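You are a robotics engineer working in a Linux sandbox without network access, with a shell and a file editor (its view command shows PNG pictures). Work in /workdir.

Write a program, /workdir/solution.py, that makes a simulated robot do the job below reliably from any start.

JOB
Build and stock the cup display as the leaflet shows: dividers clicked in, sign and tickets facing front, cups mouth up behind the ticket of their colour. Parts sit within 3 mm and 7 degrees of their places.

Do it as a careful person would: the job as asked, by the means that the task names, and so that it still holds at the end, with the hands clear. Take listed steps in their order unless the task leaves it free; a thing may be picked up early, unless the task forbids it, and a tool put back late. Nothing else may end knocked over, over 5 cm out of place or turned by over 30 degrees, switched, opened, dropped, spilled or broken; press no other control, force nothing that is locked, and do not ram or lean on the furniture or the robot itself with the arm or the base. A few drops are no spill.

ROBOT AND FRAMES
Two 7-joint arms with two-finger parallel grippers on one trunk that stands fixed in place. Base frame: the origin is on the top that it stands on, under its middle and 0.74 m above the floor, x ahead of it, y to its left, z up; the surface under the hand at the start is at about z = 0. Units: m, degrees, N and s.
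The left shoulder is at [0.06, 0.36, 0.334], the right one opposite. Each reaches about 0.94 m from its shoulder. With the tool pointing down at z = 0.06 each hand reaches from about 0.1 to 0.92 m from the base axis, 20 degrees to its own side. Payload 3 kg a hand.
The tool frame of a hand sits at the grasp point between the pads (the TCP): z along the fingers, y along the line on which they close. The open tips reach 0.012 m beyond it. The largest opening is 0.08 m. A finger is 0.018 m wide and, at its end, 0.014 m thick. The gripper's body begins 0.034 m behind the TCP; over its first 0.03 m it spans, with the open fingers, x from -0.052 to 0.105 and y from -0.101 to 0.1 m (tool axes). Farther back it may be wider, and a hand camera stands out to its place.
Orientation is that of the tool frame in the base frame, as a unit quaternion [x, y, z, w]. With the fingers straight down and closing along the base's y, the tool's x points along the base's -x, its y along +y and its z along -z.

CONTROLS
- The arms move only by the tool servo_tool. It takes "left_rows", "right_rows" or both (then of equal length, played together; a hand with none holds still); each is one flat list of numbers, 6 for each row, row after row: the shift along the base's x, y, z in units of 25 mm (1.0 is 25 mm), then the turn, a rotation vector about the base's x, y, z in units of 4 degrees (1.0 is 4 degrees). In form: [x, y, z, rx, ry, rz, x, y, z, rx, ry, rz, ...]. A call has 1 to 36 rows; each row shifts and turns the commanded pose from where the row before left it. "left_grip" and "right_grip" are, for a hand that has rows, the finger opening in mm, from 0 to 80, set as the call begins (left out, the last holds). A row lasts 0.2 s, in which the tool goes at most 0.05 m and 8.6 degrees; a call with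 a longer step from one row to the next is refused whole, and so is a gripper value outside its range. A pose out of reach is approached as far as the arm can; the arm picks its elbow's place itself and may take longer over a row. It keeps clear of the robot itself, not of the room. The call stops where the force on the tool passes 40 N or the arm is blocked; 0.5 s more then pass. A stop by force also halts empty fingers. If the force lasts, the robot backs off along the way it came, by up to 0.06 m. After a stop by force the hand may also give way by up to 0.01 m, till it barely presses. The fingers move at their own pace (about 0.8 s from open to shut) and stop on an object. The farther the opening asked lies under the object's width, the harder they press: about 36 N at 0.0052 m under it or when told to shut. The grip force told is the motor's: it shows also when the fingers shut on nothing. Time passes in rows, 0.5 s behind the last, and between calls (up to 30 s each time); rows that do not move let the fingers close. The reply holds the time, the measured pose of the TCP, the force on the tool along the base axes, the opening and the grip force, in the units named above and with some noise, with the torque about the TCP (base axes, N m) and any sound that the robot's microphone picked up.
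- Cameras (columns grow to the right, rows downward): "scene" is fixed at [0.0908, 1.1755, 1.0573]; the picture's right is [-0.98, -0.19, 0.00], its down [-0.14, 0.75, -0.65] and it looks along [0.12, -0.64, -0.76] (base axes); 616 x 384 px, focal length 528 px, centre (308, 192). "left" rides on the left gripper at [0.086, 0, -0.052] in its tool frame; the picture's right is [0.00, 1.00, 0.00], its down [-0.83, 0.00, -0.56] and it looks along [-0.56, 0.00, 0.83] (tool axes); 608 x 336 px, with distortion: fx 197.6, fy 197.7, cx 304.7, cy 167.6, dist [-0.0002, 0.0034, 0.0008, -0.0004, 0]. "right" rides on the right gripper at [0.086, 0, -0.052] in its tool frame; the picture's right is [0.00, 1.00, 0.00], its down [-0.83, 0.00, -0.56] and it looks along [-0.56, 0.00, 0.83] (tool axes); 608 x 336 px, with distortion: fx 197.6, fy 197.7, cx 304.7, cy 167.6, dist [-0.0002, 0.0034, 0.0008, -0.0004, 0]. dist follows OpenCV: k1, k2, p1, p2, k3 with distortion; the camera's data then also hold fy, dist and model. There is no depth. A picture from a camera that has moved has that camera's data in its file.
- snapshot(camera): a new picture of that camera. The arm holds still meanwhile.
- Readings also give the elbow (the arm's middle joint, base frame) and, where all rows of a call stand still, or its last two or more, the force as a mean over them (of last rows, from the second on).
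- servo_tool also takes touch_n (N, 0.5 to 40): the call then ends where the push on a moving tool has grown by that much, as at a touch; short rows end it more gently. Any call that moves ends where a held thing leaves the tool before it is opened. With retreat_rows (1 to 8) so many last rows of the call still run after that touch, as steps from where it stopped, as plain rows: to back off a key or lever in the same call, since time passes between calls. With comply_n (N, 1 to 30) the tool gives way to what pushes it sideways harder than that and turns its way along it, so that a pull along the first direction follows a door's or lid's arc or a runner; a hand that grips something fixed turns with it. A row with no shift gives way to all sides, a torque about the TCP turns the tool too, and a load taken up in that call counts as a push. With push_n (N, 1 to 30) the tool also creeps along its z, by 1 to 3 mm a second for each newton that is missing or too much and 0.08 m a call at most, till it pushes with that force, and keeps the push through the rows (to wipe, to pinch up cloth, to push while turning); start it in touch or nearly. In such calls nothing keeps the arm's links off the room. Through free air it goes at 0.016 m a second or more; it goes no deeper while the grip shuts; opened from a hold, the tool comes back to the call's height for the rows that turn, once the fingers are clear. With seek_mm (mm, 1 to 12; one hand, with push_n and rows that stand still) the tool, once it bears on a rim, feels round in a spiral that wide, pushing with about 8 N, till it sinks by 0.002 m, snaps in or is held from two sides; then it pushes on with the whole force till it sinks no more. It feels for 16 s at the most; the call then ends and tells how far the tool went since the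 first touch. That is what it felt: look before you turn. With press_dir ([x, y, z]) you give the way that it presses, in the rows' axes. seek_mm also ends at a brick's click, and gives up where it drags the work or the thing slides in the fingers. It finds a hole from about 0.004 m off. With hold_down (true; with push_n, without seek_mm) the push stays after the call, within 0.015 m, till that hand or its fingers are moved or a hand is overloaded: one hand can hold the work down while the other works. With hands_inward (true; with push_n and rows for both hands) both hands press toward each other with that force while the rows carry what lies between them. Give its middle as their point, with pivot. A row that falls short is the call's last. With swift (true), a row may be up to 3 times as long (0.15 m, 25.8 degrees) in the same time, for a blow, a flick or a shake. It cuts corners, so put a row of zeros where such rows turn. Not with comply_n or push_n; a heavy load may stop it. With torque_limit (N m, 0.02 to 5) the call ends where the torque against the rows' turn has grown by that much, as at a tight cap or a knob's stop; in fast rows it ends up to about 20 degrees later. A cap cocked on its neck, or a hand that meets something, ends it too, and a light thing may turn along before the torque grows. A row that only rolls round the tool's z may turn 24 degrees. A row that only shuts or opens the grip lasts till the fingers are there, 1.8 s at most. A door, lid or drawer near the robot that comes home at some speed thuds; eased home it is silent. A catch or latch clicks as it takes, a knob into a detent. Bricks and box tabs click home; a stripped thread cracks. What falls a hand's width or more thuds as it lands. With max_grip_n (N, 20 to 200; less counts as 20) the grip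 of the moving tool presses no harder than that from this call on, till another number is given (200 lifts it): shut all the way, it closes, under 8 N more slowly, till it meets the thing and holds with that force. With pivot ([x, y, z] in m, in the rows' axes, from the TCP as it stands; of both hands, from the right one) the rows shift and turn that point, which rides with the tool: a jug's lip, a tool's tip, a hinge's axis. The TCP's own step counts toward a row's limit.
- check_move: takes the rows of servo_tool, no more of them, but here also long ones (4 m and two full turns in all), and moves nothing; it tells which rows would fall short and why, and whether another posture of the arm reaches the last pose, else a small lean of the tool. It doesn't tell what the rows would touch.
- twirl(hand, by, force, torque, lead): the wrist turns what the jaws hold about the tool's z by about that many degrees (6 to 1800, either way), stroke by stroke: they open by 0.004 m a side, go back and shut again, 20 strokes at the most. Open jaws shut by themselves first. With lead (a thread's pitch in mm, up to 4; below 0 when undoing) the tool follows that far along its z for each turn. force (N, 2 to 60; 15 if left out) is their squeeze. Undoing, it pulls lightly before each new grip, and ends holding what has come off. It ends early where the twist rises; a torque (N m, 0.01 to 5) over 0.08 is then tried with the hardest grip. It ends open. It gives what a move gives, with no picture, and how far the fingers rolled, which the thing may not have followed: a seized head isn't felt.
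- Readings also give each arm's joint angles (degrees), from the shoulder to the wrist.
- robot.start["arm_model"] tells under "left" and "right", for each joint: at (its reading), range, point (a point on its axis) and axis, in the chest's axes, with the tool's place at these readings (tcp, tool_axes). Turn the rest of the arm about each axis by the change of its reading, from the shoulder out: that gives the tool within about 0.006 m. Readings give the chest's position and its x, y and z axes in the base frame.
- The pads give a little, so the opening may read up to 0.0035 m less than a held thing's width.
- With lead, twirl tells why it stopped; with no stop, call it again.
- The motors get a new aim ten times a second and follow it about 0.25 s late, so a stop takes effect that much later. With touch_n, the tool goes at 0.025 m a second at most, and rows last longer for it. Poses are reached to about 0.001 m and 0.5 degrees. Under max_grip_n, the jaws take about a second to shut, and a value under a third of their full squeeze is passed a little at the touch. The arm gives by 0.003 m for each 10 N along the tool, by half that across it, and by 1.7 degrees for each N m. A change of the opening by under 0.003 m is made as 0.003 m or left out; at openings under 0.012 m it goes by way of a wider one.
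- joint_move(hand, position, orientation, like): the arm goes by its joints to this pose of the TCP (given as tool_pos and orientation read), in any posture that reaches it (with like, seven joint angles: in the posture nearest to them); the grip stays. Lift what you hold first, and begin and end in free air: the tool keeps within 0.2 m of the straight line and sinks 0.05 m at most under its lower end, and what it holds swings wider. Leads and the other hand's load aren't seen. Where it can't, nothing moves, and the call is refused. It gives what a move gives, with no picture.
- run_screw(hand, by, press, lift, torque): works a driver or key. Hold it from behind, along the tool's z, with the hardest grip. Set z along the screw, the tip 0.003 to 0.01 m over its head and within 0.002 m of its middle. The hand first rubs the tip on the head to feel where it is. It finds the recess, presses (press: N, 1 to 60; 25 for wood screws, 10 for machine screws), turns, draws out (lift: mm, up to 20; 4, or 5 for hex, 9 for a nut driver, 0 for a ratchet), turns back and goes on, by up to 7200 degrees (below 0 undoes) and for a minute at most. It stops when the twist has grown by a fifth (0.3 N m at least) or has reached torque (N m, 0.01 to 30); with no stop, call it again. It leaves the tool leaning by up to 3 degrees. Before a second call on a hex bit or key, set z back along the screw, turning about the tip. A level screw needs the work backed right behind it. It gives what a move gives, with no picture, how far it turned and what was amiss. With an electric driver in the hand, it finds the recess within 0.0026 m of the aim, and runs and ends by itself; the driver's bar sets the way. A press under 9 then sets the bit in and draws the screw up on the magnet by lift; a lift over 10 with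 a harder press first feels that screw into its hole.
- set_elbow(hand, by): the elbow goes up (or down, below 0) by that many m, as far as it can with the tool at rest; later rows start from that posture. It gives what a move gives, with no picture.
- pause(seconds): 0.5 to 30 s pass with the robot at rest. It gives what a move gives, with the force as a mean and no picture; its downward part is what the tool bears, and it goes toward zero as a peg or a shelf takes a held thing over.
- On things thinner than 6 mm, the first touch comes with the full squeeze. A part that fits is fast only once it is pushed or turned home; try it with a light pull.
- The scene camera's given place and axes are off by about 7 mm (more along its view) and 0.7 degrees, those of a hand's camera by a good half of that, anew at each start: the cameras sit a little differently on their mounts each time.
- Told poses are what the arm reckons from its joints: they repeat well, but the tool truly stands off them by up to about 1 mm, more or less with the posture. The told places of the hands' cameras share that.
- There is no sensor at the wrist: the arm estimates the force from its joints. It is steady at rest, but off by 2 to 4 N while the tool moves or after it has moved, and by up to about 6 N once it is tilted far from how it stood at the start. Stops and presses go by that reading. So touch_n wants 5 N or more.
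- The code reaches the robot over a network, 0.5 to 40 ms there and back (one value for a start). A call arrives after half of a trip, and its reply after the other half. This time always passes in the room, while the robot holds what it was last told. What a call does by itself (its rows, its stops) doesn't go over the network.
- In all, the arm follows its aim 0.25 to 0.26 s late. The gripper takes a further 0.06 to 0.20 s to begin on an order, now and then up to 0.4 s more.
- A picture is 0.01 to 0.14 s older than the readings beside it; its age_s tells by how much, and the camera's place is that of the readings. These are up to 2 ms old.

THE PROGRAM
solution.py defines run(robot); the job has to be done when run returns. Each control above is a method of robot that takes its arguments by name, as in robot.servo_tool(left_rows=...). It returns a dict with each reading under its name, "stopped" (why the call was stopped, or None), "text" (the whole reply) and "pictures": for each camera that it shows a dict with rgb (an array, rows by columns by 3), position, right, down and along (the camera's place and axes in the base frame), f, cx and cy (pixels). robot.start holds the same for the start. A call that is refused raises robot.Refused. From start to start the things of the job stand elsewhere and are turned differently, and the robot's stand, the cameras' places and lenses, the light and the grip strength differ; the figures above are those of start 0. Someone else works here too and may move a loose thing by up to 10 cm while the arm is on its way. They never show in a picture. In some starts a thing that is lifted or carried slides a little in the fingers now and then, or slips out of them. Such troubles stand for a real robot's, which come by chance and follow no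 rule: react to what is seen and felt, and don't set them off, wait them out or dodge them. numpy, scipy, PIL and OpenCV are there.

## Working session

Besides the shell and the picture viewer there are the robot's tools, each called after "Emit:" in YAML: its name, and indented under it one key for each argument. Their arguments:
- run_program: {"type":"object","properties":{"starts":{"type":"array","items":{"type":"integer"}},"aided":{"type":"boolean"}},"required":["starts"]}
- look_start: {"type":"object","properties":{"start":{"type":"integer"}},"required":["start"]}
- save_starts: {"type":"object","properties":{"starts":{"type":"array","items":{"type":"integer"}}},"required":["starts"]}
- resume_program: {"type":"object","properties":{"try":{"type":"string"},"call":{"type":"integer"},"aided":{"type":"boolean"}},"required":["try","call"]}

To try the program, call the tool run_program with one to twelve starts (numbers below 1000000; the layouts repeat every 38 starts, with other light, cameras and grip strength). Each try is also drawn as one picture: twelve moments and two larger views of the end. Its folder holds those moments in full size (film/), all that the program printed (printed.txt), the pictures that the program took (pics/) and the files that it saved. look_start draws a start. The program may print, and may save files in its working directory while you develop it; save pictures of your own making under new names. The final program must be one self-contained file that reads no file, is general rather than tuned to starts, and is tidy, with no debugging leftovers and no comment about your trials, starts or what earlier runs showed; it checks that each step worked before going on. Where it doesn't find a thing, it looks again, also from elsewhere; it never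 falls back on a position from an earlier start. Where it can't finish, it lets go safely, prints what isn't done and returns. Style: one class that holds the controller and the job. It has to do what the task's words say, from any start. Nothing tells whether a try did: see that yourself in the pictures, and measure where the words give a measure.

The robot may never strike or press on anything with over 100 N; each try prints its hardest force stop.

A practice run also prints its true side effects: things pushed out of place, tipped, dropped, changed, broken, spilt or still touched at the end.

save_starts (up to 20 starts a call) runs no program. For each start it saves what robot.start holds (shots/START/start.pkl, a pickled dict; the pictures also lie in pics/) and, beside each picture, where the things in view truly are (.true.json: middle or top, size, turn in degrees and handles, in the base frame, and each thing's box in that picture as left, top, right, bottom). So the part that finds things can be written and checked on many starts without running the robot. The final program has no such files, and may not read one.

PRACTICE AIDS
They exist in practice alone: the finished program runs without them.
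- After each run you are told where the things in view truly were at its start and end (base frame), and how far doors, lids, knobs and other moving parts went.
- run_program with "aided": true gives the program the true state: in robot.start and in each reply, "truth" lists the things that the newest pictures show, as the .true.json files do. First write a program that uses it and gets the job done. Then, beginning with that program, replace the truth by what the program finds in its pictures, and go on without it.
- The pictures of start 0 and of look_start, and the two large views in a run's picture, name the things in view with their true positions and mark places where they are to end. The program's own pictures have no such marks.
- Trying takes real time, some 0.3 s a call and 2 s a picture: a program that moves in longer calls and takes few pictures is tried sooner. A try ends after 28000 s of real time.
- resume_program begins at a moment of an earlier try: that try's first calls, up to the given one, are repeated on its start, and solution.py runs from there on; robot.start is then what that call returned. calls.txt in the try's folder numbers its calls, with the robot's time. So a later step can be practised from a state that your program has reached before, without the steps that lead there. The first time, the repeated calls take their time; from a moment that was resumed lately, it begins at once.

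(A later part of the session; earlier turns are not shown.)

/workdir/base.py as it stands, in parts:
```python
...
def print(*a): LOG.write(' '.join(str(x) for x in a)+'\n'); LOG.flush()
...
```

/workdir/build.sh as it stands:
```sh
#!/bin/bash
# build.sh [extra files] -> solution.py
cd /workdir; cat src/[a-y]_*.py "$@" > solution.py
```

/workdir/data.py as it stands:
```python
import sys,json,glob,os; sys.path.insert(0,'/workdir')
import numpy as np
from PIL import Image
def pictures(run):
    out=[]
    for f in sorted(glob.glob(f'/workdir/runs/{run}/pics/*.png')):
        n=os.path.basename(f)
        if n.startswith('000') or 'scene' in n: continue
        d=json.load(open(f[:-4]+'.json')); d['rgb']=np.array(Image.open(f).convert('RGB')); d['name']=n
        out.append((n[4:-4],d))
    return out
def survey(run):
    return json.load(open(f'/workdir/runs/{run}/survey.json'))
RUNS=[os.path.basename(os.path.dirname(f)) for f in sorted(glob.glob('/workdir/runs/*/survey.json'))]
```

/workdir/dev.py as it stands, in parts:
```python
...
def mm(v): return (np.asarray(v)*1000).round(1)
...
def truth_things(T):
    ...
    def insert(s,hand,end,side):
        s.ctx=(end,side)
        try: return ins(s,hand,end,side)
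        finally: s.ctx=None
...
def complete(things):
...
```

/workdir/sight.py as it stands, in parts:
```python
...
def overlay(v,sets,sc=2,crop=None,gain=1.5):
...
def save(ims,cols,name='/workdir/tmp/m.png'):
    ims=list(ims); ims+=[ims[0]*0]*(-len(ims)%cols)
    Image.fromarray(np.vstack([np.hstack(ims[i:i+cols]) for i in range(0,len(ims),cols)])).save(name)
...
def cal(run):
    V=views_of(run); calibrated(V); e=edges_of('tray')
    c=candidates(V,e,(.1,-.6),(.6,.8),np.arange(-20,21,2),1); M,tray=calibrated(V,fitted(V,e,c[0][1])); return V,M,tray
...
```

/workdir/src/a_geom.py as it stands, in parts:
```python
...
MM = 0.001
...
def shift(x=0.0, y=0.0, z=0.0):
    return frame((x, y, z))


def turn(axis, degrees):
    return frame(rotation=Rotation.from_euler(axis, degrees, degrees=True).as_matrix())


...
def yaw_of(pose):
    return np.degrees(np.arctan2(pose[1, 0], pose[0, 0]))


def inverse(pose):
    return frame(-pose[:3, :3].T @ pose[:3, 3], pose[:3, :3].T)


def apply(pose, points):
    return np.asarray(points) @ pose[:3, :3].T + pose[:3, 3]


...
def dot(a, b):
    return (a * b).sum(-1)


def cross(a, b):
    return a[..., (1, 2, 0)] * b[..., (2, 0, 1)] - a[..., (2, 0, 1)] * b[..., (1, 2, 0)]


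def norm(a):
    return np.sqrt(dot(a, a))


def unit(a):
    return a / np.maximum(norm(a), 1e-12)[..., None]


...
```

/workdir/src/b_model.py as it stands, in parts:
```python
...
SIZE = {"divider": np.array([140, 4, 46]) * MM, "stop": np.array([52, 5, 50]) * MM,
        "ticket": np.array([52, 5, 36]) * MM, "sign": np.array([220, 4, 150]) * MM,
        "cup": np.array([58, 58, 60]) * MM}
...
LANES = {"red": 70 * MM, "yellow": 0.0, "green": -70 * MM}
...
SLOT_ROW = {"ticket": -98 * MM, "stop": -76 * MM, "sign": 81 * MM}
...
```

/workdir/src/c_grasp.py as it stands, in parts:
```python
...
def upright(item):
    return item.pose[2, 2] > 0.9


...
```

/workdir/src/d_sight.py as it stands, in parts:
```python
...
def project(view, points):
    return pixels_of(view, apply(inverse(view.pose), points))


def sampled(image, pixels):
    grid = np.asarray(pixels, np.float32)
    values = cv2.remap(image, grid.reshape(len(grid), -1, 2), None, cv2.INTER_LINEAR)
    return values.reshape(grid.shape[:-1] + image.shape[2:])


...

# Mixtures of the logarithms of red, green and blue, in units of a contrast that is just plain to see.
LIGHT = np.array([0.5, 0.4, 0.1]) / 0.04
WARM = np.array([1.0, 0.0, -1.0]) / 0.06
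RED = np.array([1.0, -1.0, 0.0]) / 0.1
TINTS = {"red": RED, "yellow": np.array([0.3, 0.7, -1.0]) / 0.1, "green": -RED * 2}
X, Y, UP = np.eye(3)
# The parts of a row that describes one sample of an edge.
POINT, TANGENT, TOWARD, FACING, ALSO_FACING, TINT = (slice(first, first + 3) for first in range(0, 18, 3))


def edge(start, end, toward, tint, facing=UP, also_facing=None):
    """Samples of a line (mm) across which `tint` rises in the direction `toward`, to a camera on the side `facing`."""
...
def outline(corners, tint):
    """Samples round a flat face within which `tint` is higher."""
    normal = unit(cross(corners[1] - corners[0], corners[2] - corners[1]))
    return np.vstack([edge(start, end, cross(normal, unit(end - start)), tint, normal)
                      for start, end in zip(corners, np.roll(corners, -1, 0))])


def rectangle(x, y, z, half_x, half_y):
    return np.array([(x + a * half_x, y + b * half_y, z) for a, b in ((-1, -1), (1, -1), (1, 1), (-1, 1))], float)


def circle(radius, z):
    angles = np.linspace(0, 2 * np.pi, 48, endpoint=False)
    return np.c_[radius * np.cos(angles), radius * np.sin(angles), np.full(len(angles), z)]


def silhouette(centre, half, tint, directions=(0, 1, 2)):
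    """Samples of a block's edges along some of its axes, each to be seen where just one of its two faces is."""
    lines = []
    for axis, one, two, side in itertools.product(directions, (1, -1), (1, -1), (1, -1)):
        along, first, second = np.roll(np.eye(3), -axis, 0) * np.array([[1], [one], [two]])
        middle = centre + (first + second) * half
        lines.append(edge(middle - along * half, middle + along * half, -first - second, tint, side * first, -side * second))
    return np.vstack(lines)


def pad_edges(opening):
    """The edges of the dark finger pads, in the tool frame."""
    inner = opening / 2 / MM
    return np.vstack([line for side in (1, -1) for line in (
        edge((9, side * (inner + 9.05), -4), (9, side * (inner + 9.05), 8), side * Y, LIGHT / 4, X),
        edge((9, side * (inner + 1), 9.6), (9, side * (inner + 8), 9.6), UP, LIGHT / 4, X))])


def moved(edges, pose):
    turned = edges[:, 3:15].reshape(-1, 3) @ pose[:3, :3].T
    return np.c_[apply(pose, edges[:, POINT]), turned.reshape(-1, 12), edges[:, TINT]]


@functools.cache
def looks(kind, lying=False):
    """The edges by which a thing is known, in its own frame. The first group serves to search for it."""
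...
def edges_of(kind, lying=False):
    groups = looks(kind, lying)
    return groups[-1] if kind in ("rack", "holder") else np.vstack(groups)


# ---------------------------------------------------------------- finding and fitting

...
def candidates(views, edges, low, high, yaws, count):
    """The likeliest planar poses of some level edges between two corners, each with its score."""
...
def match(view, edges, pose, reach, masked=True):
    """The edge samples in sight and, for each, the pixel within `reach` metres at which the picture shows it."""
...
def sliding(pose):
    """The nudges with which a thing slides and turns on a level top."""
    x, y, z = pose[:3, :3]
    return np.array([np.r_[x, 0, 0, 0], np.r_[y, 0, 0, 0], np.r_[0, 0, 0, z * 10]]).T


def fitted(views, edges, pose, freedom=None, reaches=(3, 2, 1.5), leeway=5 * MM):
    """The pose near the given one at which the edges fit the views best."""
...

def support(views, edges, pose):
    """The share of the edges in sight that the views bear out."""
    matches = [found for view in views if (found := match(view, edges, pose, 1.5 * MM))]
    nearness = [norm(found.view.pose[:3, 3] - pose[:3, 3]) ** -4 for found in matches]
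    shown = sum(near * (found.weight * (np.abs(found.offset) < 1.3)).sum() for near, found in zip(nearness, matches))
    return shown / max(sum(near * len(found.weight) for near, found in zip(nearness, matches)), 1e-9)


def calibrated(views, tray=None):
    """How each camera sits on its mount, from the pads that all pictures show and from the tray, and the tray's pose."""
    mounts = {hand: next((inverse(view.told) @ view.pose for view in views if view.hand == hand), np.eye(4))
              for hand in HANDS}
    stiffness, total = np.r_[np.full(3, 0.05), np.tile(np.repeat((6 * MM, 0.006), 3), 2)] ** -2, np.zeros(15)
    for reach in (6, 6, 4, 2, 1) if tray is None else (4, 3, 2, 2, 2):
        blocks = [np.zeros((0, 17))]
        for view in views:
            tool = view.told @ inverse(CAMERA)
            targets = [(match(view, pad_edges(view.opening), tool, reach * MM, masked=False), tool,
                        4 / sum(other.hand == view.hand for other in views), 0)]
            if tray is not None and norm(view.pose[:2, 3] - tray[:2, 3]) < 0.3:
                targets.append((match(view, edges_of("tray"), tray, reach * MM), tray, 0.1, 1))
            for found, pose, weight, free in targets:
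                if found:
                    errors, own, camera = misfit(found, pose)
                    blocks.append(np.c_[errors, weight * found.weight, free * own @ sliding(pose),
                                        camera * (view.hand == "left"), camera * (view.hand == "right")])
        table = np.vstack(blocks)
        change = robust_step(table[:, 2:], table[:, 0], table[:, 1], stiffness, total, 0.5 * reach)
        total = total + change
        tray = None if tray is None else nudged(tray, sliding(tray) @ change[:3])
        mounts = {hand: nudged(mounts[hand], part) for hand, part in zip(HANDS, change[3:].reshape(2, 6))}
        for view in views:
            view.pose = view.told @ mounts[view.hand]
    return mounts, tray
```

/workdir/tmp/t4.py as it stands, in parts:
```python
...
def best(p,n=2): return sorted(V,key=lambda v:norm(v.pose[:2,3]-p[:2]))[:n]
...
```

View /workdir/tmp/m.png

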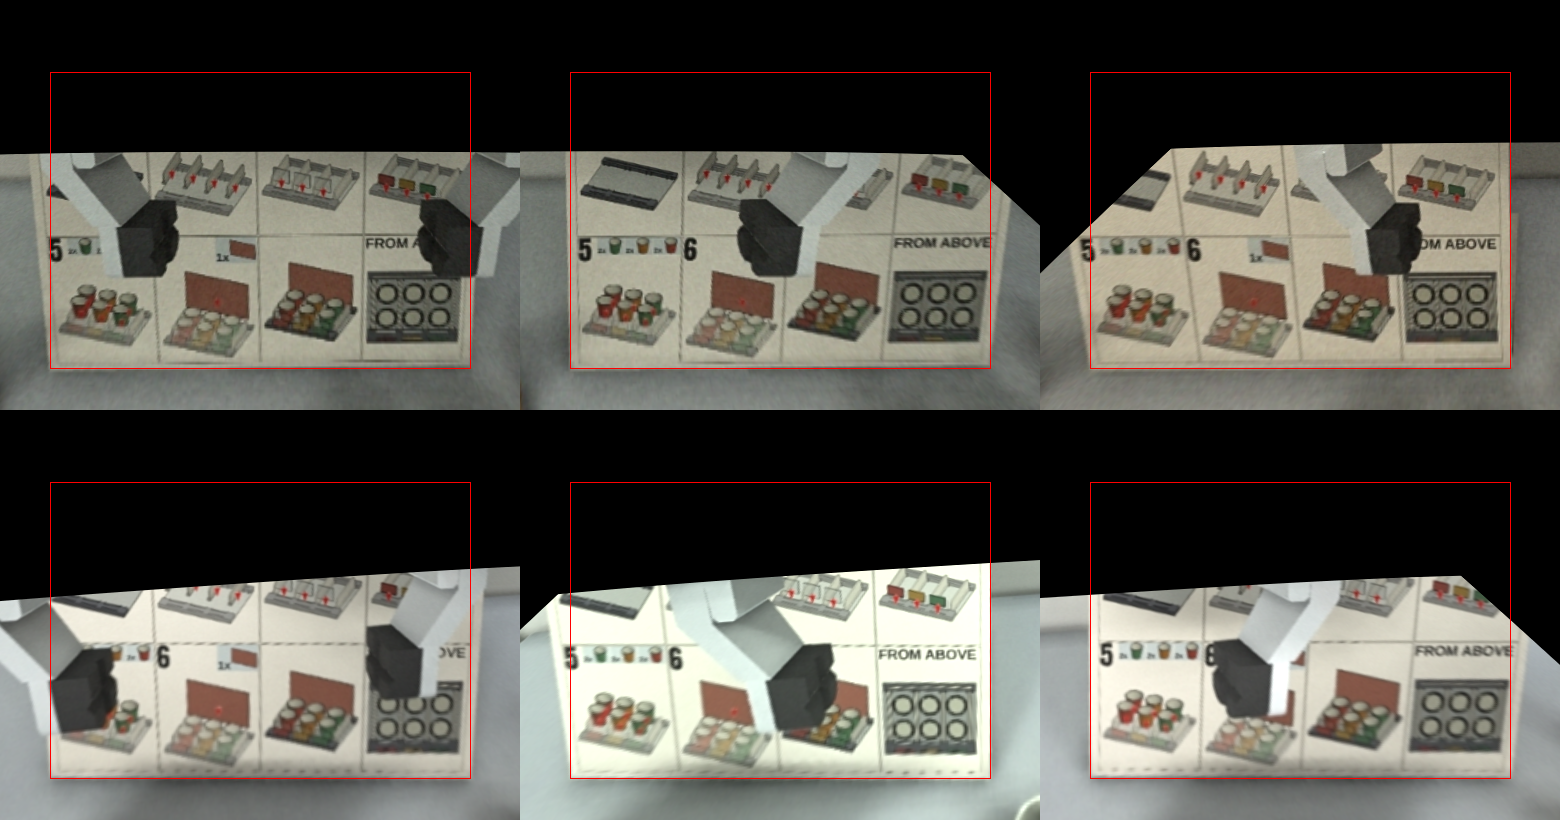

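```bash
cd /workdir
cp -r src tmp/src_ctx4
python3 - <<'EOF'
import re
s=open('src/d_sight.py').read()
a=s.index('# Mixtures of the logarithms'); b=s.index('# The parts of a row')
s=s[:a]+'''# Mixtures of the logarithms of red, green and blue, in units of a contrast that is just plain to see.
LIGHT = np.array([0.5, 0.4, 0.1]) / 0.04
WARM = np.array([1.0, 0.0, -1.0]) / 0.06
PAPER = np.array([0.3, 1.0, -0.3]) / 0.05
TINTS = {"red": np.array([10.0, -10.0, 0.0]), "yellow": np.array([3.0, 7.0, -10.0]), "green": np.array([-20.0, 20.0, 0.0])}
# The logarithms of red and of blue over green.
HUES = {"red": (1.1, -0.05), "yellow": (0.3, -1.15), "green": (-0.7, -0.4), None: (0.0, 0.0), "wood": (0.4, -0.5)}
X, Y, UP = np.eye(3)
'''+s[b:]
a=s.index('def silhouette'); b=s.index('def pad_edges')
s=s[:a]+'''def silhouette(profile, half, tint, above=-np.inf):
    """Samples of the edges of a plate with a convex (x, z) profile, each to be seen where just one of its faces is."""
    starts = np.insert(np.array(profile, float), 1, 0, 1)
    ends, lines = np.roll(starts, -1, 0), []
    normals = unit(cross(Y, starts - ends))
    for (start, end, normal, before), side in itertools.product(zip(starts, ends, normals, np.roll(normals, 1, 0)), (1, -1)):
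        lines.append(edge(start - half * Y, start + half * Y, -normal - before, tint, side * normal, -side * before))
        lines += [edge(start + half * face, end + half * face, -normal - face, tint, side * normal, -side * face)
                  for face in (Y, -Y)]
    lines = np.vstack(lines)
    return lines[lines[:, 2] > above * MM]


def ridge(start, end, z):
    """Samples along both sides of the bright top face of a thin upright plate."""
    return np.vstack([edge((start, 2.2 * side, z), (end, 2.2 * side, z), -side * Y, LIGHT) for side in (1, -1)])


'''+s[b:]
a=s.index('@functools.cache\ndef looks'); b=s.index('# ---------------------------------------------------------------- finding and fitting')
s=s[:a]+'''DIVIDER_PROFILE = [(-70, -23), (70, -23), (70, 7), (68.8, 13.1), (65.3, 18.3), (60.1, 21.8), (54, 23),
                   (-62, 23), (-67.5, 20.5), (-70, 15)]


def guise_of(item):
    """The name under which `looks` knows a thing as it is now."""
    if item.kind == "divider" and not upright(item):
        return "lying divider"
    return f"{item.colour} ticket" if item.kind == "ticket" else item.kind


@functools.cache
def looks(guise):
    """How a thing rests on the table, the level edges by which it is sought and those by which it is measured."""
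    def known(rest, sought, measured=None, span=360):
        return SimpleNamespace(rest=rest, sought=moved(sought, rest), edges=sought if measured is None else measured,
                               yaws=np.arange(0, span, 0.2 / np.abs(sought[:, :2]).max()))

    def block(half, height):
        return rectangle(0, height / 2, 0, half, height / 2)[:, :2]

    if guise == "tray":
        slots = [rectangle(SLOT_ROW[card] / MM, lane / MM, 18.3, 2.3, 25.8)
                 for card in ("stop", "ticket") for lane in LANES.values()]
        slots.append(rectangle(SLOT_ROW["sign"] / MM, 0, 18.3, 2, 110.2))
        return known(np.eye(4), np.vstack([outline(slot, -LIGHT / 2) for slot in slots]))
    if guise == "cup":
        rim = np.vstack([outline(circle(29.6, 29.5), LIGHT), outline(circle(25.7, 29.5), -LIGHT)])
        return known(shift(z=0.03), rim, span=1)
    if guise == "lying divider":
        face = np.array([(x, 6 if z < 0 else 2, z) for x, z in DIVIDER_PROFILE[::-1]])
        upper = np.vstack([outline(face, LIGHT), edge((-68, 6, -16), (68, 6, -16), -UP, LIGHT, Y)])
        lower = upper * np.r_[np.tile((1, -1, 1), 5), 1, 1, 1]
        return known(shift(z=4 * MM) @ turn("x", 96), upper, np.vstack([upper, lower]))
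    if guise == "divider":
        blade, top = silhouette(DIVIDER_PROFILE, 2, 3 * WARM, -15), ridge(-62, 56, 23)
        foot = silhouette(block(70, 8) - (0, 23), 6, 3 * WARM)
        return known(shift(z=0.023), top, np.vstack([top, blade[blade[:, 3] ** 2 < 1], foot[foot[:, 4] != 0]]), 180)
    if guise == "sign":
        band = outline(np.array([(110, 2, 2), (-110, 2, 2), (-110, 2, 75), (110, 2, 75)]), TINTS["red"])
        top = outline(rectangle(0, 0, 75, 110, 2.2), LIGHT)
        return known(shift(z=0.08) @ turn("x", -2), top, np.vstack([top, band]), 180)
    if guise == "leaflet":
        corners = np.array([(-212, -30, 10), (-212, 0, 6), (212, 0, 6), (212, -30, 10)])
        return known(np.eye(4), np.vstack([edge(start, end, cross(unit(end - start), UP), PAPER)
                                           for start, end in zip(corners, corners[1:])]))
    if guise in ("rack", "holder"):
        length, width = (104, 42) if guise == "rack" else (121, 25)
        return known(np.eye(4), outline(rectangle(0, 0, 12, length, width), WARM / 2),
                     silhouette(block(length, 18), width, WARM), 180)
    colour, _, kind = guise.rpartition(" ")
    length, thickness, height = SIZE[kind] / MM
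    profile = block(length / 2, height) - (0, height / 2)
    return known(shift(z=height / 2 * MM), silhouette(profile, thickness / 2, TINTS.get(colour, -2 * WARM), 14 - height / 2))


'''+s[b:]
s=s.replace('edges_of("tray")','looks("tray").edges')
s+='''

def measured(views, guise, pose, reaches=(3, 2, 1.5)):
    """The support for a thing near a pose, and the pose that fits it best."""
    freedom = sliding(pose)
    if guise == "sign":
        freedom = np.c_[freedom, (0, 0, 0, 8, 0, 0)]
    pose = fitted(views, looks(guise).edges, pose, freedom, reaches)
    return support(views, looks(guise).edges, pose), pose


def sightings(views, guise, low, high, count):
    """The likeliest poses of a thing between two corners of the table, best first, each with its merit."""
    model, found = looks(guise), []
    for score, pose in candidates(views, model.sought, low, high, model.yaws, count):
        pose = pose @ model.rest
        starts = [pose] if guise in ("cup", "tray", "leaflet") else [pose, pose @ turn("z", 180)]
        starts = [start @ shift(x=along) for start in starts for along in ((-7 * MM, 0, 7 * MM) if guise == "divider" else (0,))]
        share, pose = max((measured(views, guise, start, (4, 3, 2, 1.5)) for start in starts), key=lambda fit: fit[0])
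        found.append(((score + share) / 2, pose))
    return sorted(found, key=lambda sighting: -sighting[0])


def hues_at(views, points, normals):
    """The logarithms of red and of blue over green, against the table's grey, wherever the views show the points."""
    found = [np.zeros((0, 2))]
    for view in views:
        pixels = project(view, points)
        seen = (dot(unit(view.pose[:3, 3] - points), normals) > 0.25) & (sampled(view.free, pixels) > 0)
        colours = sampled(view.image, pixels)[seen] - np.median(view.image[::8, ::8], (0, 1))
        found.append(colours[:, ::2] - colours[:, 1:2])
    return np.vstack(found)


def colour_of(views, kind, pose):
    """The colour that a cup's wall or a ticket's top mostly shows, if any."""
    if kind == "cup":
        points = np.vstack([circle(27, 20), circle(25.5, 10)]) * MM
        normals = unit(points * (1, 1, 0)) - 0.14 * UP
    else:
        points = np.array([(x, y, z) for x in range(-22, 23, 4) for y, z in ((0, 18), (2.5, 15), (-2.5, 15))]) * MM
        normals = unit(points * (0, 1, 0) + 1e-3 * UP)
    hues = hues_at(views, apply(pose, points), normals @ pose[:3, :3].T)
    nearest = norm(hues[:, None] - np.array(list(HUES.values()))).argmin(1)
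    votes = np.bincount(nearest, minlength=len(HUES))[:len(LANES)]
    return list(HUES)[votes.argmax()] if votes.max() > 0.25 * len(hues) else None
'''
open('src/d_sight.py','w').write(s)
s=open('sight.py').read()
s=s.replace("e=edges_of('tray')","e=looks('tray').edges"); open('sight.py','w').write(s)
EOF
cat > tmp/t9.py <<'EOF'
import sys,time; sys.path.insert(0,'/workdir')
from sight import *
H={}
for run in RUNS:
    V,M,tray=cal(run); T=truth_things(survey(run)['truth']); T=complete(T)
    for g in sys.argv[1].split(','):
        t=time.time(); kind=g.split()[-1]; out=[]
        for q,p in sightings(V,g,(.05,-.6),(.65,.9),{'cup':7,'divider':7}.get(g,2)):
            o=min((o for o in T if o.kind==kind),key=lambda o:norm(o.pose[:2,3]-p[:2,3]),default=None)
            if o is None: out.append(f"{q:.2f} {mm(p[:2,3])} {yaw_of(p):.0f}"); continue
            d=inverse(o.pose)@p
            out.append(f"{q:.2f}/{d[0,3]*1000:.0f},{d[1,3]*1000:.0f},{yaw_of(d):.0f}" if norm(d[:3,3])<.03 else f"{q:.2f}/far")
            if g=='cup' and q>.5: out[-1]+='' if colour_of(V,'cup',p)==o.colour else ' WRONG'
            if g=='sign': out[-1]+=' tilt%.1f'%np.degrees(np.arcsin(d[2,1]))
        print(run[-3:],g,' '.join(out),'%.1fs'%(time.time()-t))
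    for o in T:
        if o.kind in('ticket','stop') and 'ticket' in sys.argv[2]:
            q,p=measured(V,guise_of(o),o.pose); print('  ',guise_of(o),round(q,2),mm((inverse(o.pose)@p)[:2,3]),colour_of(V,'ticket',o.pose),end=';')
EOF
./build.sh dev.py; python3 tmp/t9.py "cup,divider,lying divider,sign,rack,holder,leaflet,tray" x | sort -k2,2 -s
```

```text
rt1 cup 0.86/-1,1,0 0.85/-0,0,0 0.82/-1,1,0 0.82/-1,1,0 0.79/-0,1,0 0.78/-1,0,0 0.14/far 0.5s
t11 cup 0.86/-0,-1,0 0.85/0,-0,0 0.82/1,-1,0 0.81/0,-1,0 0.77/0,-1,0 0.75/0,-0,0 0.22/far 0.6s
rt2 cup 0.86/-1,-1,-0 0.85/-1,-1,-0 0.82/-1,-1,-0 0.79/-1,-2,-0 0.78/-1,-1,-0 0.78/-1,-1,-0 0.18/far 0.4s
rt3 cup 0.87/0,-1,0 0.86/0,-1,0 0.84/0,-2,0 0.83/0,-1,0 0.81/0,-1,0 0.67/1,-1,0 0.19/far 0.5s
rt7 cup 0.83/0,0,0 0.82/0,0,0 0.79/-0,-0,0 0.78/0,0,0 0.77/1,-0,0 0.75/0,0,0 0.21/far 0.5s
rt8 cup 0.88/-1,1,-0 0.83/-1,0,-0 0.83/-2,1,-0 0.82/-1,1,-0 0.79/-1,1,0 0.79/-2,0,-0 0.19/far 0.3s
rt1 divider 0.70/5,1,-180 0.67/far 0.64/far 0.63/-6,2,-180 0.39/far 0.39/far 0.38/far 1.7s
t11 divider 0.70/-3,-1,179 0.67/-9,0,180 0.65/-6,0,-180 0.62/-12,-1,-180 0.41/far 0.40/far 0.39/far 2.1s
rt2 divider 0.71/-9,-1,180 0.70/far 0.68/-11,-1,180 0.68/-7,-1,0 0.46/far 0.43/far 0.43/far 1.5s
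rt3 divider 0.71/-8,-1,180 0.70/far 0.69/1,-1,1 0.40/far 0.39/far 0.33/far 0.32/far 1.8s
rt7 divider 0.66/-8,-0,-180 0.64/-6,0,0 0.63/-8,0,180 0.63/-8,0,180 0.63/-6,0,0 0.62/-7,-0,-180 0.58/9,0,180 1.8s
rt8 divider 0.72/-6,1,-180 0.71/-9,0,180 0.71/-8,0,180 0.66/9,1,-1 0.62/far 0.61/far 0.36/far 1.3s
rt1 holder 0.41/3,-2,0 0.22/far 1.2s
t11 holder 0.31/-2,-0,0 0.21/far 1.4s
rt2 holder 0.41/6,-1,-179 0.27/far 1.0s
rt3 holder 0.32/1,-3,0 0.29/far 1.1s
rt7 holder 0.30/2,-2,-180 0.26/far 1.0s
rt8 holder 0.38/3,-1,0 0.29/far 0.8s
rt1 leaflet 0.71 [516.8 432.5] 87 0.58 [237.5 240.8] 90 9.7s
t11 leaflet 0.76 [572.  205.2] 92 0.66 [573.2 164.3] 92 8.8s
rt2 leaflet 0.70 [511.2 416.3] 91 0.60 [511.9 363. ] 91 7.2s
rt3 leaflet 0.73 [525.9  62.1] 90 0.57 [526.2  24. ] 90 7.2s
rt7 leaflet 0.70 [561.8 123.8] 84 0.52 [558.5  92.7] 84 7.1s
rt8 leaflet 0.76 [548.3 335.4] 93 0.59 [549.7 305.1] 93 8.5s
rt1 lying divider 0.75/-0,0,-180 0.38/far 2.2s
t11 lying divider 0.38/far 0.38/far 2.5s
rt2 lying divider 0.48/far 0.45/far 1.9s
rt3 lying divider 0.81/0,0,180 0.53/15,0,180 1.9s
rt7 lying divider 0.42/far 0.33/far 1.9s
rt8 lying divider 0.39/far 0.36/far 1.7s
rt1 rack 0.37/-0,-5,1 0.30/far 1.0s
t11 rack 0.40/-6,-3,180 0.24/far 1.2s
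rt2 rack 0.48/-3,-2,179 0.29/far 0.9s
rt3 rack 0.40/-8,-4,0 0.26/far 0.9s
rt7 rack 0.39/14,1,180 0.25/far 0.9s
rt8 rack 0.41/-7,-2,-180 0.28/far 0.7s
rt1 sign 0.91/1,2,-180 tilt0.5 0.40/far tilt-3.6 1.8s
t11 sign 0.91/-1,-0,-180 tilt1.7 0.85/-8,-0,-180 tilt1.8 2.0s
rt2 sign 0.80/0,0,0 tilt-1.9 0.49/far tilt3.7 1.6s
rt3 sign 0.92/-0,-3,-179 tilt3.9 0.79/-30,-3,-179 tilt3.9 1.5s
rt7 sign 0.81/1,-3,-180 tilt2.9 0.72/18,-2,-180 tilt2.8 1.5s
rt8 sign 0.85/1,-1,0 tilt-2.8 0.39/far tilt-1.7 1.2s
rt1 tray 0.92 [301.9 331.5] -0 0.79 [127.9 331.5] -180 1.5s
t11 tray 0.94 [302.2 229.8] 0 0.78 [128.3 229.7] -180 1.5s
rt2 tray 0.91 [300.7 328.9] 0 0.77 [126.8 328.8] -180 1.3s
rt3 tray 0.92 [302.1 128.7] 0 0.79 [128.2 128.4] -180 1.4s
rt7 tray 0.87 [302.5  30.1] 0 0.72 [128.6  30.1] -180 1.3s
rt8 tray 0.92 [300.7 430.6] 0 0.79 [126.7 430.5] -180 1.5s
```

```bash
cd /workdir && python3 - <<'EOF'
s=open('src/d_sight.py').read()
s=s.replace("normals = unit(cross(Y, starts - ends))","normals = unit(cross(Y, ends - starts))")
a=s.index('def support('); b=s.index('def calibrated')
s=s[:a]+'''def support(views, edges, pose):
    """The share of the edges in sight that the views bear out, and how much evidence that is."""
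    matches = [found for view in views if (found := match(view, edges, pose, 1.5 * MM))]
    nearness = [norm(found.view.pose[:3, 3] - pose[:3, 3]) ** -4 for found in matches]
    shown = sum(near * (found.weight * (np.abs(found.offset) < 1.3)).sum() for near, found in zip(nearness, matches))
    return shown / max(sum(near * len(found.weight) for near, found in zip(nearness, matches)), 1e-9), shown


'''+s[b:]
a=s.index('def measured('); b=s.index('def hues_at')
s=s[:a]+'''def measured(views, guise, pose, reaches=(3, 2, 1.5)):
    """The pose near the given one that fits a thing best, with its support."""
    freedom = sliding(pose)
    if guise == "sign":
        freedom = np.c_[freedom, (0, 0, 0, 8, 0, 0)]
    pose = fitted(views, looks(guise).edges, pose, freedom, reaches)
    share, evidence = support(views, looks(guise).edges, pose)
    return SimpleNamespace(pose=pose, share=share, evidence=evidence)


def sightings(views, guise, low, high, count):
    """The likeliest fits of a thing between two corners of the table, best first."""
    model, found = looks(guise), []
    for score, pose in candidates(views, model.sought, low, high, model.yaws, count):
        starts = [pose @ turn("z", 180 * flip) @ model.rest for flip in range(1 + (model.yaws[-1] < 180 < 2 * model.yaws[-1]))]
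        if guise == "divider":
            starts = [start @ shift(x=along * MM) for start in starts for along in (-7, 0, 7)]
        if guise == "lying divider":
            starts.append(starts[0] @ turn("z", 180))
        fit = max((measured(views, guise, start, (4, 3, 2, 1.5)) for start in starts), key=lambda fit: fit.evidence)
        fit.merit = (score + fit.share) / 2
        found.append(fit)
    return sorted(found, key=lambda fit: -fit.merit)


'''+s[b:]
open('src/d_sight.py','w').write(s)
s=open('tmp/t9.py').read()
s=s.replace("for q,p in sightings(V,g,(.05,-.6),(.65,.9),{'cup':7,'divider':7}.get(g,2)):","for f in sightings(V,g,(.05,-.6),(.65,.9),{'cup':7,'divider':7}.get(g,2)):\n            q,p=f.merit,f.pose")
s=s.replace("q,p=measured(V,guise_of(o),o.pose);","f=measured(V,guise_of(o),o.pose); q,p=f.share,f.pose;")
open('tmp/t9.py','w').write(s)
EOF
./build.sh dev.py; python3 tmp/t9.py "divider,lying divider,sign,rack,holder" x | sort -k2,2 -s;  python3 tmp/t9.py rack ticket | head -3
```

```text
rt1 divider 0.79/1,2,0 0.78/far 0.75/far 0.71/-0,2,-180 0.42/far 0.40/far 0.39/far 1.6s
t11 divider 0.78/0,-0,-0 0.76/-0,0,-0 0.75/-1,-0,0 0.74/1,0,0 0.48/far 0.40/far 0.40/far 2.0s
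rt2 divider 0.83/far 0.82/-1,-0,-0 0.78/-1,-1,0 0.78/-2,-1,-0 0.55/far 0.53/far 0.41/far 1.8s
rt3 divider 0.81/1,-1,-0 0.80/far 0.77/1,-1,-180 0.44/far 0.43/far 0.34/far 0.32/far 2.0s
rt7 divider 0.80/-0,-0,0 0.76/-0,0,0 0.75/0,0,0 0.75/-0,0,0 0.75/0,0,0 0.74/1,-0,-180 0.63/4,0,-0 2.0s
rt8 divider 0.80/-1,0,0 0.80/-1,0,0 0.80/-1,1,-180 0.75/-1,1,-0 0.74/far 0.73/far 0.42/far 1.4s
rt1 holder 0.60/2,-4,-0 0.33/far 1.3s
t11 holder 0.57/-0,-3,0 0.31/far 1.2s
rt2 holder 0.61/-1,-2,-180 0.31/far 1.1s
rt3 holder 0.56/-1,-3,1 0.43/far 1.2s
rt7 holder 0.52/1,-4,-180 0.39/far 1.2s
rt8 holder 0.57/2,-3,180 0.35/far 0.9s
rt1 lying divider 0.75/-0,0,-180 0.38/far 2.4s
t11 lying divider 0.38/far 0.38/far 2.2s
rt2 lying divider 0.48/far 0.45/far 1.9s
rt3 lying divider 0.81/0,0,180 0.53/15,0,180 2.2s
rt7 lying divider 0.42/far 0.33/far 2.3s
rt8 lying divider 0.39/far 0.36/far 1.8s
rt1 rack 0.67/1,-1,0 0.40/far 1.1s
t11 rack 0.61/-1,-1,-0 0.37/far 1.0s
rt2 rack 0.73/-1,-0,-0 0.37/far 0.9s
rt3 rack 0.66/-1,-1,0 0.37/far 1.0s
rt7 rack 0.68/-0,-0,-0 0.38/far 1.0s
rt8 rack 0.70/-0,1,-180 0.40/far 0.8s
rt1 sign 0.88/1,-2,0 tilt-2.9 0.40/far tilt-3.6 1.9s
t11 sign 0.86/-0,-1,0 tilt-2.2 0.84/-0,-1,0 tilt-2.2 1.7s
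rt2 sign 0.80/0,0,0 tilt-1.9 0.49/far tilt-1.8 1.5s
rt3 sign 0.85/-0,0,0 tilt-1.8 0.70/-26,-0,1 tilt-1.9 1.8s
rt7 sign 0.80/2,-2,0 tilt-2.5 0.65/18,-2,0 tilt-2.4 1.7s
rt8 sign 0.85/1,-1,0 tilt-2.8 0.39/far tilt-1.7 1.4s
rt1 rack 0.67/1,-1,0 0.40/far 0.9s
   stop 0.83 [ 1.  -0.4] None;   red ticket 0.83 [ 1.4 -0.8] red;   stop 0.74 [1.  0.6] None;   yellow ticket 0.64 [ 1.3 -0.3] yellow;   stop 0.64 [1.2 0. ] None;   green ticket 0.6 [ 0.1 -1.2] green;t11 rack 0.61/-1,-1,-0 0.37/far 1.0s
   stop 0.78 [ 0.1 -0.6] None;   red ticket 0.68 [-0.5 -0.8] red;   stop 0.6 [-1.5 -0.3] None;   yellow ticket 0.67 [-1.3  0.8] yellow;   stop 0.59 [-0.6  0. ] None;   green ticket 0.68 [-0.6 -1.1] green;rt2 rack 0.73/-1,-0,-0 0.37/far 0.9s
```

```bash
cd /workdir && cat > tmp/t11.py <<'EOF'
import sys,time; sys.path.insert(0,'/workdir')
from sight import *
ims=[]
for run in ('029_start1','029_start3'):
    V,M,tray=cal(run); T=truth_things(survey(run)['truth'])
    f=sightings(V,'lying divider',(.05,-.6),(.65,.9),1)[0]; g=measured(V,'lying divider',f.pose@turn('z',180))
    print(run,f.pose[:3,:3].round(2).tolist(),round(f.share,2),round(g.share,2),[t.raw for t in T if t.kind=='divider'])
    vs=sorted(V,key=lambda v:norm(v.pose[:3,3]-f.pose[:3,3]))[:3]
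    ims+=[overlay(v,[(looks('lying divider').edges,f.pose)],4,(130,130)) for v in vs]
save(ims,3)
EOF
python3 tmp/t11.py
```

```text
029_start1 [[1.0, -0.01, 0.07], [-0.07, -0.1, 0.99], [0.0, -0.99, -0.1]] 0.76 0.72 [(-90.0, 0), (-89.0, 0), (86.0, 96)]
029_start3 [[-1.0, -0.0, 0.04], [-0.04, 0.1, -0.99], [0.0, -0.99, -0.1]] 0.81 0.75 [(-88.0, 96), (-90.0, 0), (-92.0, 0)]
```

View /workdir/tmp/m.png

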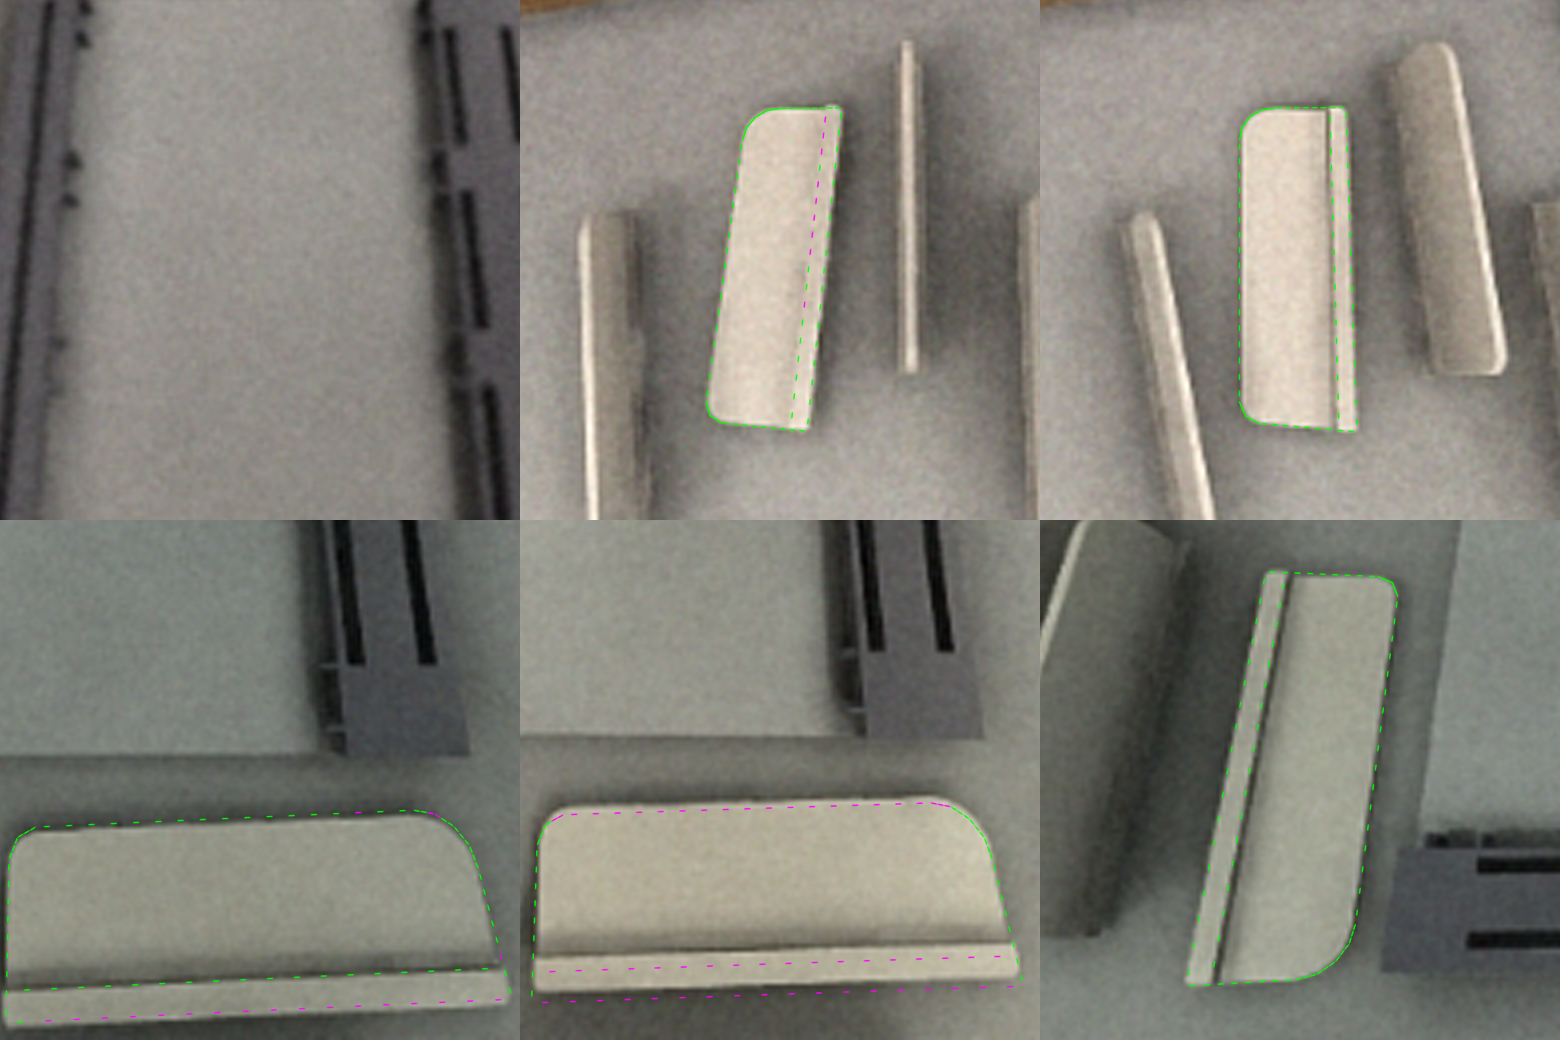

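```bash
cd /workdir && python3 - <<'EOF'
s=open('src/d_sight.py').read()
a=s.index('@functools.cache\ndef looks'); b=s.index('# ---------------------------------------------------------------- finding and fitting')
s=s[:a]+'''def block(half, bottom, top):
    return [(-half, bottom), (half, bottom), (half, top), (-half, top)]


@functools.cache
def looks(guise):
    """How a thing rests on the table, the level edges by which it is sought and those by which it is measured."""
    def known(rest, sought, edges=None, yaws=(0, 180), variants=(np.eye(4), turn("z", 180)), merit=0.6):
        return SimpleNamespace(rest=rest, sought=moved(sought, rest), edges=sought if edges is None else edges,
                               yaws=np.arange(*yaws, 0.2 / np.abs(sought[:, :2]).max()), variants=variants, merit=merit)

    if guise == "tray":
        slots = [rectangle(SLOT_ROW[card] / MM, lane / MM, 18.3, 2.3, 25.8)
                 for card in ("stop", "ticket") for lane in LANES.values()]
        slots.append(rectangle(SLOT_ROW["sign"] / MM, 0, 18.3, 2, 110.2))
        return known(np.eye(4), np.vstack([outline(slot, -LIGHT / 2) for slot in slots]), yaws=(-60, 60), variants=[np.eye(4)])
    if guise == "leaflet":
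        corners = np.array([(-212, -30, 10), (-212, 0, 6), (212, 0, 6), (212, -30, 10)])
        foot = np.vstack([edge(start, end, cross(unit(end - start), UP), PAPER) for start, end in zip(corners, corners[1:])])
        return known(np.eye(4), foot, yaws=(60, 120), variants=[np.eye(4)], merit=0.5)
    if guise == "cup":
        rim = np.vstack([outline(circle(29.6, 29.5), LIGHT), outline(circle(25.7, 29.5), -LIGHT)])
        return known(shift(z=0.03), rim, yaws=(0, 1), variants=[np.eye(4)], merit=0.5)
    if guise == "lying divider":
        face = np.array([(x, 6 if z < 0 else 2, z) for x, z in DIVIDER_PROFILE[::-1]])
        grooves = [edge((-68, 6 * side, -16), (68, 6 * side, -16), -UP, LIGHT, side * Y) for side in (1, -1)]
        foot = silhouette(block(70, -23, -16), 6, LIGHT)
        edges = np.vstack([*grooves, silhouette(DIVIDER_PROFILE, 2, LIGHT, -15), foot[foot[:, 2] < -16.5 * MM]])
        return known(shift(z=4 * MM) @ turn("x", 96), np.vstack([outline(face, LIGHT), grooves[0]]), edges, (0, 360))
    if guise == "divider":
        blade, top = silhouette(DIVIDER_PROFILE, 2, 3 * WARM, -15), ridge(-62, 56, 23)
        foot = silhouette(block(70, -23, -16), 6, 3 * WARM)
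        return known(shift(z=0.023), top, np.vstack([top, blade[np.abs(blade[:, 3]) < 1], foot[foot[:, 4] != 0]]),
                     variants=[turn("z", flip) @ shift(x=along * MM) for flip in (0, 180) for along in (-7, 0, 7)])
    if guise == "sign":
        band = outline(np.array([(110, 2, 2), (-110, 2, 2), (-110, 2, 75), (110, 2, 75)]), TINTS["red"])
        top = outline(rectangle(0, 0, 75, 110, 2.2), LIGHT)
        return known(shift(z=0.08), top, np.vstack([top, band]))
    if guise == "rack":
        return known(np.eye(4), outline(rectangle(0, 0, 12, 104, 42), WARM / 2), silhouette(block(104, 0, 18), 42, WARM), merit=0.5)
    colour, _, kind = guise.rpartition(" ")
    length, thickness, height = SIZE[kind] / MM / 2
    return known(shift(z=height * MM), silhouette(block(length, -height, height), thickness, TINTS.get(colour, -2 * WARM), 14 - height))


'''+s[b:]
a=s.index('def sightings('); b=s.index('def hues_at')
s=s[:a]+'''def sightings(views, guise, low, high, count):
    """The fits, best first, of the things of one guise that the views show between two corners of the table."""
    model, found = looks(guise), []
    for score, pose in candidates(views, model.sought, low, high, model.yaws, count):
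        if score > model.merit - 0.25:
            fit = max((measured(views, guise, pose @ model.rest @ variant, (4, 3, 2, 1.5)) for variant in model.variants),
                      key=lambda fit: fit.evidence)
            fit.merit = (score + fit.share) / 2
            found.append(fit)
    return sorted((fit for fit in found if fit.merit > model.merit), key=lambda fit: -fit.merit)


'''+s[b:]
s+='''

def tall_things(views, low, high):
    """The x, y and height of columns of air that look brown or red from wherever they are seen."""
    axes = [np.arange(a, b, 0.015) for a, b in zip(low, high)] + [np.arange(0.07, 0.22, 0.015)]
    points = np.stack(np.meshgrid(*axes, indexing="ij"), -1).reshape(-1, len(axes[2]), 3)
    hits, misses = 0, 0
    for view in views:
        warmth = view.image[..., 0] - view.image[..., 1]
        warm = cv2.dilate(np.uint8(warmth - np.median(warmth) > 0.2), np.ones((13, 13), np.uint8))
        pixels = project(view, points)
        seen = sampled(view.free, pixels) * (norm(points - view.pose[:3, 3]) < 0.5)
        hits, misses = hits + seen * sampled(warm, pixels), misses + seen * sampled(1 - warm, pixels)
    heights = np.where((hits > 1) & (misses == 0), points[..., 2], 0).max(1)
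    return np.c_[points[:, 0, :2], heights][heights > 0]
'''
open('src/d_sight.py','w').write(s)
EOF
cat > tmp/t12.py <<'EOF'
import sys,time; sys.path.insert(0,'/workdir')
from sight import *
ims=[]
for run in RUNS:
    V,M,tray=cal(run); t=time.time()
    P=tall_things(V,(.05,-.6),(.65,.9)); print(run,len(P),time.time()-t)
    g=np.array(np.meshgrid(np.arange(.7,0,-.002),np.arange(.9,-.6,-.002),indexing='ij')); pts=np.dstack([*g,0*g[0]])
    acc=0;w=1e-9
    for v in V:
        px=project(v,pts); k=sampled(v.free,px)*norm(pts-v.pose[:3,3])**-16; acc=acc+sampled(v.rgb.astype(np.float32),px)*k[...,None]; w=w+k
    im=np.clip(acc/w[...,None]*1.3,0,255).astype(np.uint8).copy()
    for x,y,h in P: cv2.circle(im,(int((.9-y)/.002),int((.7-x)/.002)),2,(0,255,0) if h<.1 else (0,255,255) if h<.15 else (255,0,255),-1)
    ims.append(im)
save(ims,2)
EOF
./build.sh dev.py; python3 tmp/t9.py "divider,lying divider,sign,leaflet,tray" x | sort -k2,2 -s; python3 tmp/t12.py
```

```text
rt1 divider 0.78/1,1,0 0.78/far 0.74/far 0.71/-0,2,-180 1.8s
t11 divider 0.78/0,-0,-0 0.76/-0,0,-0 0.75/-1,-0,0 0.75/1,0,0 2.3s
rt2 divider 0.83/far 0.82/-1,-0,-0 0.78/-2,-1,-0 0.78/-1,-1,0 1.6s
rt3 divider 0.81/1,-1,-0 0.80/far 0.77/1,-1,-180 1.9s
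rt7 divider 0.80/-0,-0,0 0.76/0,0,0 0.76/-0,0,0 0.75/-0,0,0 0.75/0,0,0 0.73/1,-0,-180 0.61/5,0,-0 1.9s
rt8 divider 0.80/-1,0,0 0.80/-1,0,0 0.80/-1,1,-180 0.75/-1,1,-0 0.74/far 0.73/far 1.3s
rt1 leaflet 0.70 [516.8 432.4] 87 0.58 [236.9 240.7] 90 3.6s
t11 leaflet 0.76 [572.  204.8] 92 0.65 [573.2 164.3] 92 4.2s
rt2 leaflet 0.69 [511.2 416.3] 91 0.60 [512.3 335.8] 91 2.6s
rt3 leaflet 0.73 [525.9  62.2] 90 0.55 [526.4  -0.8] 90 3.1s
rt7 leaflet 0.70 [561.8 123.8] 84 0.52 [558.3  91.5] 84 2.9s
rt8 leaflet 0.76 [548.3 335.4] 93 0.59 [549.7 305.2] 93 2.4s
rt1 lying divider 0.71/0,0,-180 2.4s
t11 lying divider  2.9s
rt2 lying divider  1.9s
rt3 lying divider 0.76/0,0,-180 2.1s
rt7 lying divider  2.1s
rt8 lying divider  1.8s
rt1 sign 0.89/1,-2,0 tilt-2.9 1.0s
t11 sign 0.88/-0,-1,0 tilt-2.2 0.73/-14,-1,0 tilt-2.2 1.4s
rt2 sign 0.80/0,0,0 tilt-1.8 0.64/far tilt-1.8 0.9s
rt3 sign 0.86/-0,0,0 tilt-1.8 0.69/28,0,1 tilt-1.7 1.0s
rt7 sign 0.81/2,-2,0 tilt-2.5 0.65/20,-2,0 tilt-2.4 1.0s
rt8 sign 0.87/0,-1,0 tilt-2.8 0.8s
rt1 tray 0.93 [301.9 331.5] -0 0.62 [301.9 401.4] -0 1.0s
t11 tray 0.94 [302.2 229.8] 0 0.66 [302.1 299.8] 0 1.0s
rt2 tray 0.90 [300.7 328.9] 0 0.61 [300.8 259. ] 0 0.7s
rt3 tray 0.93 [302.1 128.7] 0 0.62 [302.1 198.6] 0 0.9s
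rt7 tray 0.86 [302.5  30.1] 0 0.8s
rt8 tray 0.90 [300.7 430.6] 0 0.60 [300.8 360.6] 0 0.7s
029_start1 390 0.05463671684265137
029_start11 357 0.07028031349182129
029_start2 375 0.05670881271362305
029_start3 367 0.07201886177062988
029_start7 335 0.07220983505249023
029_start8 347 0.04756450653076172
```

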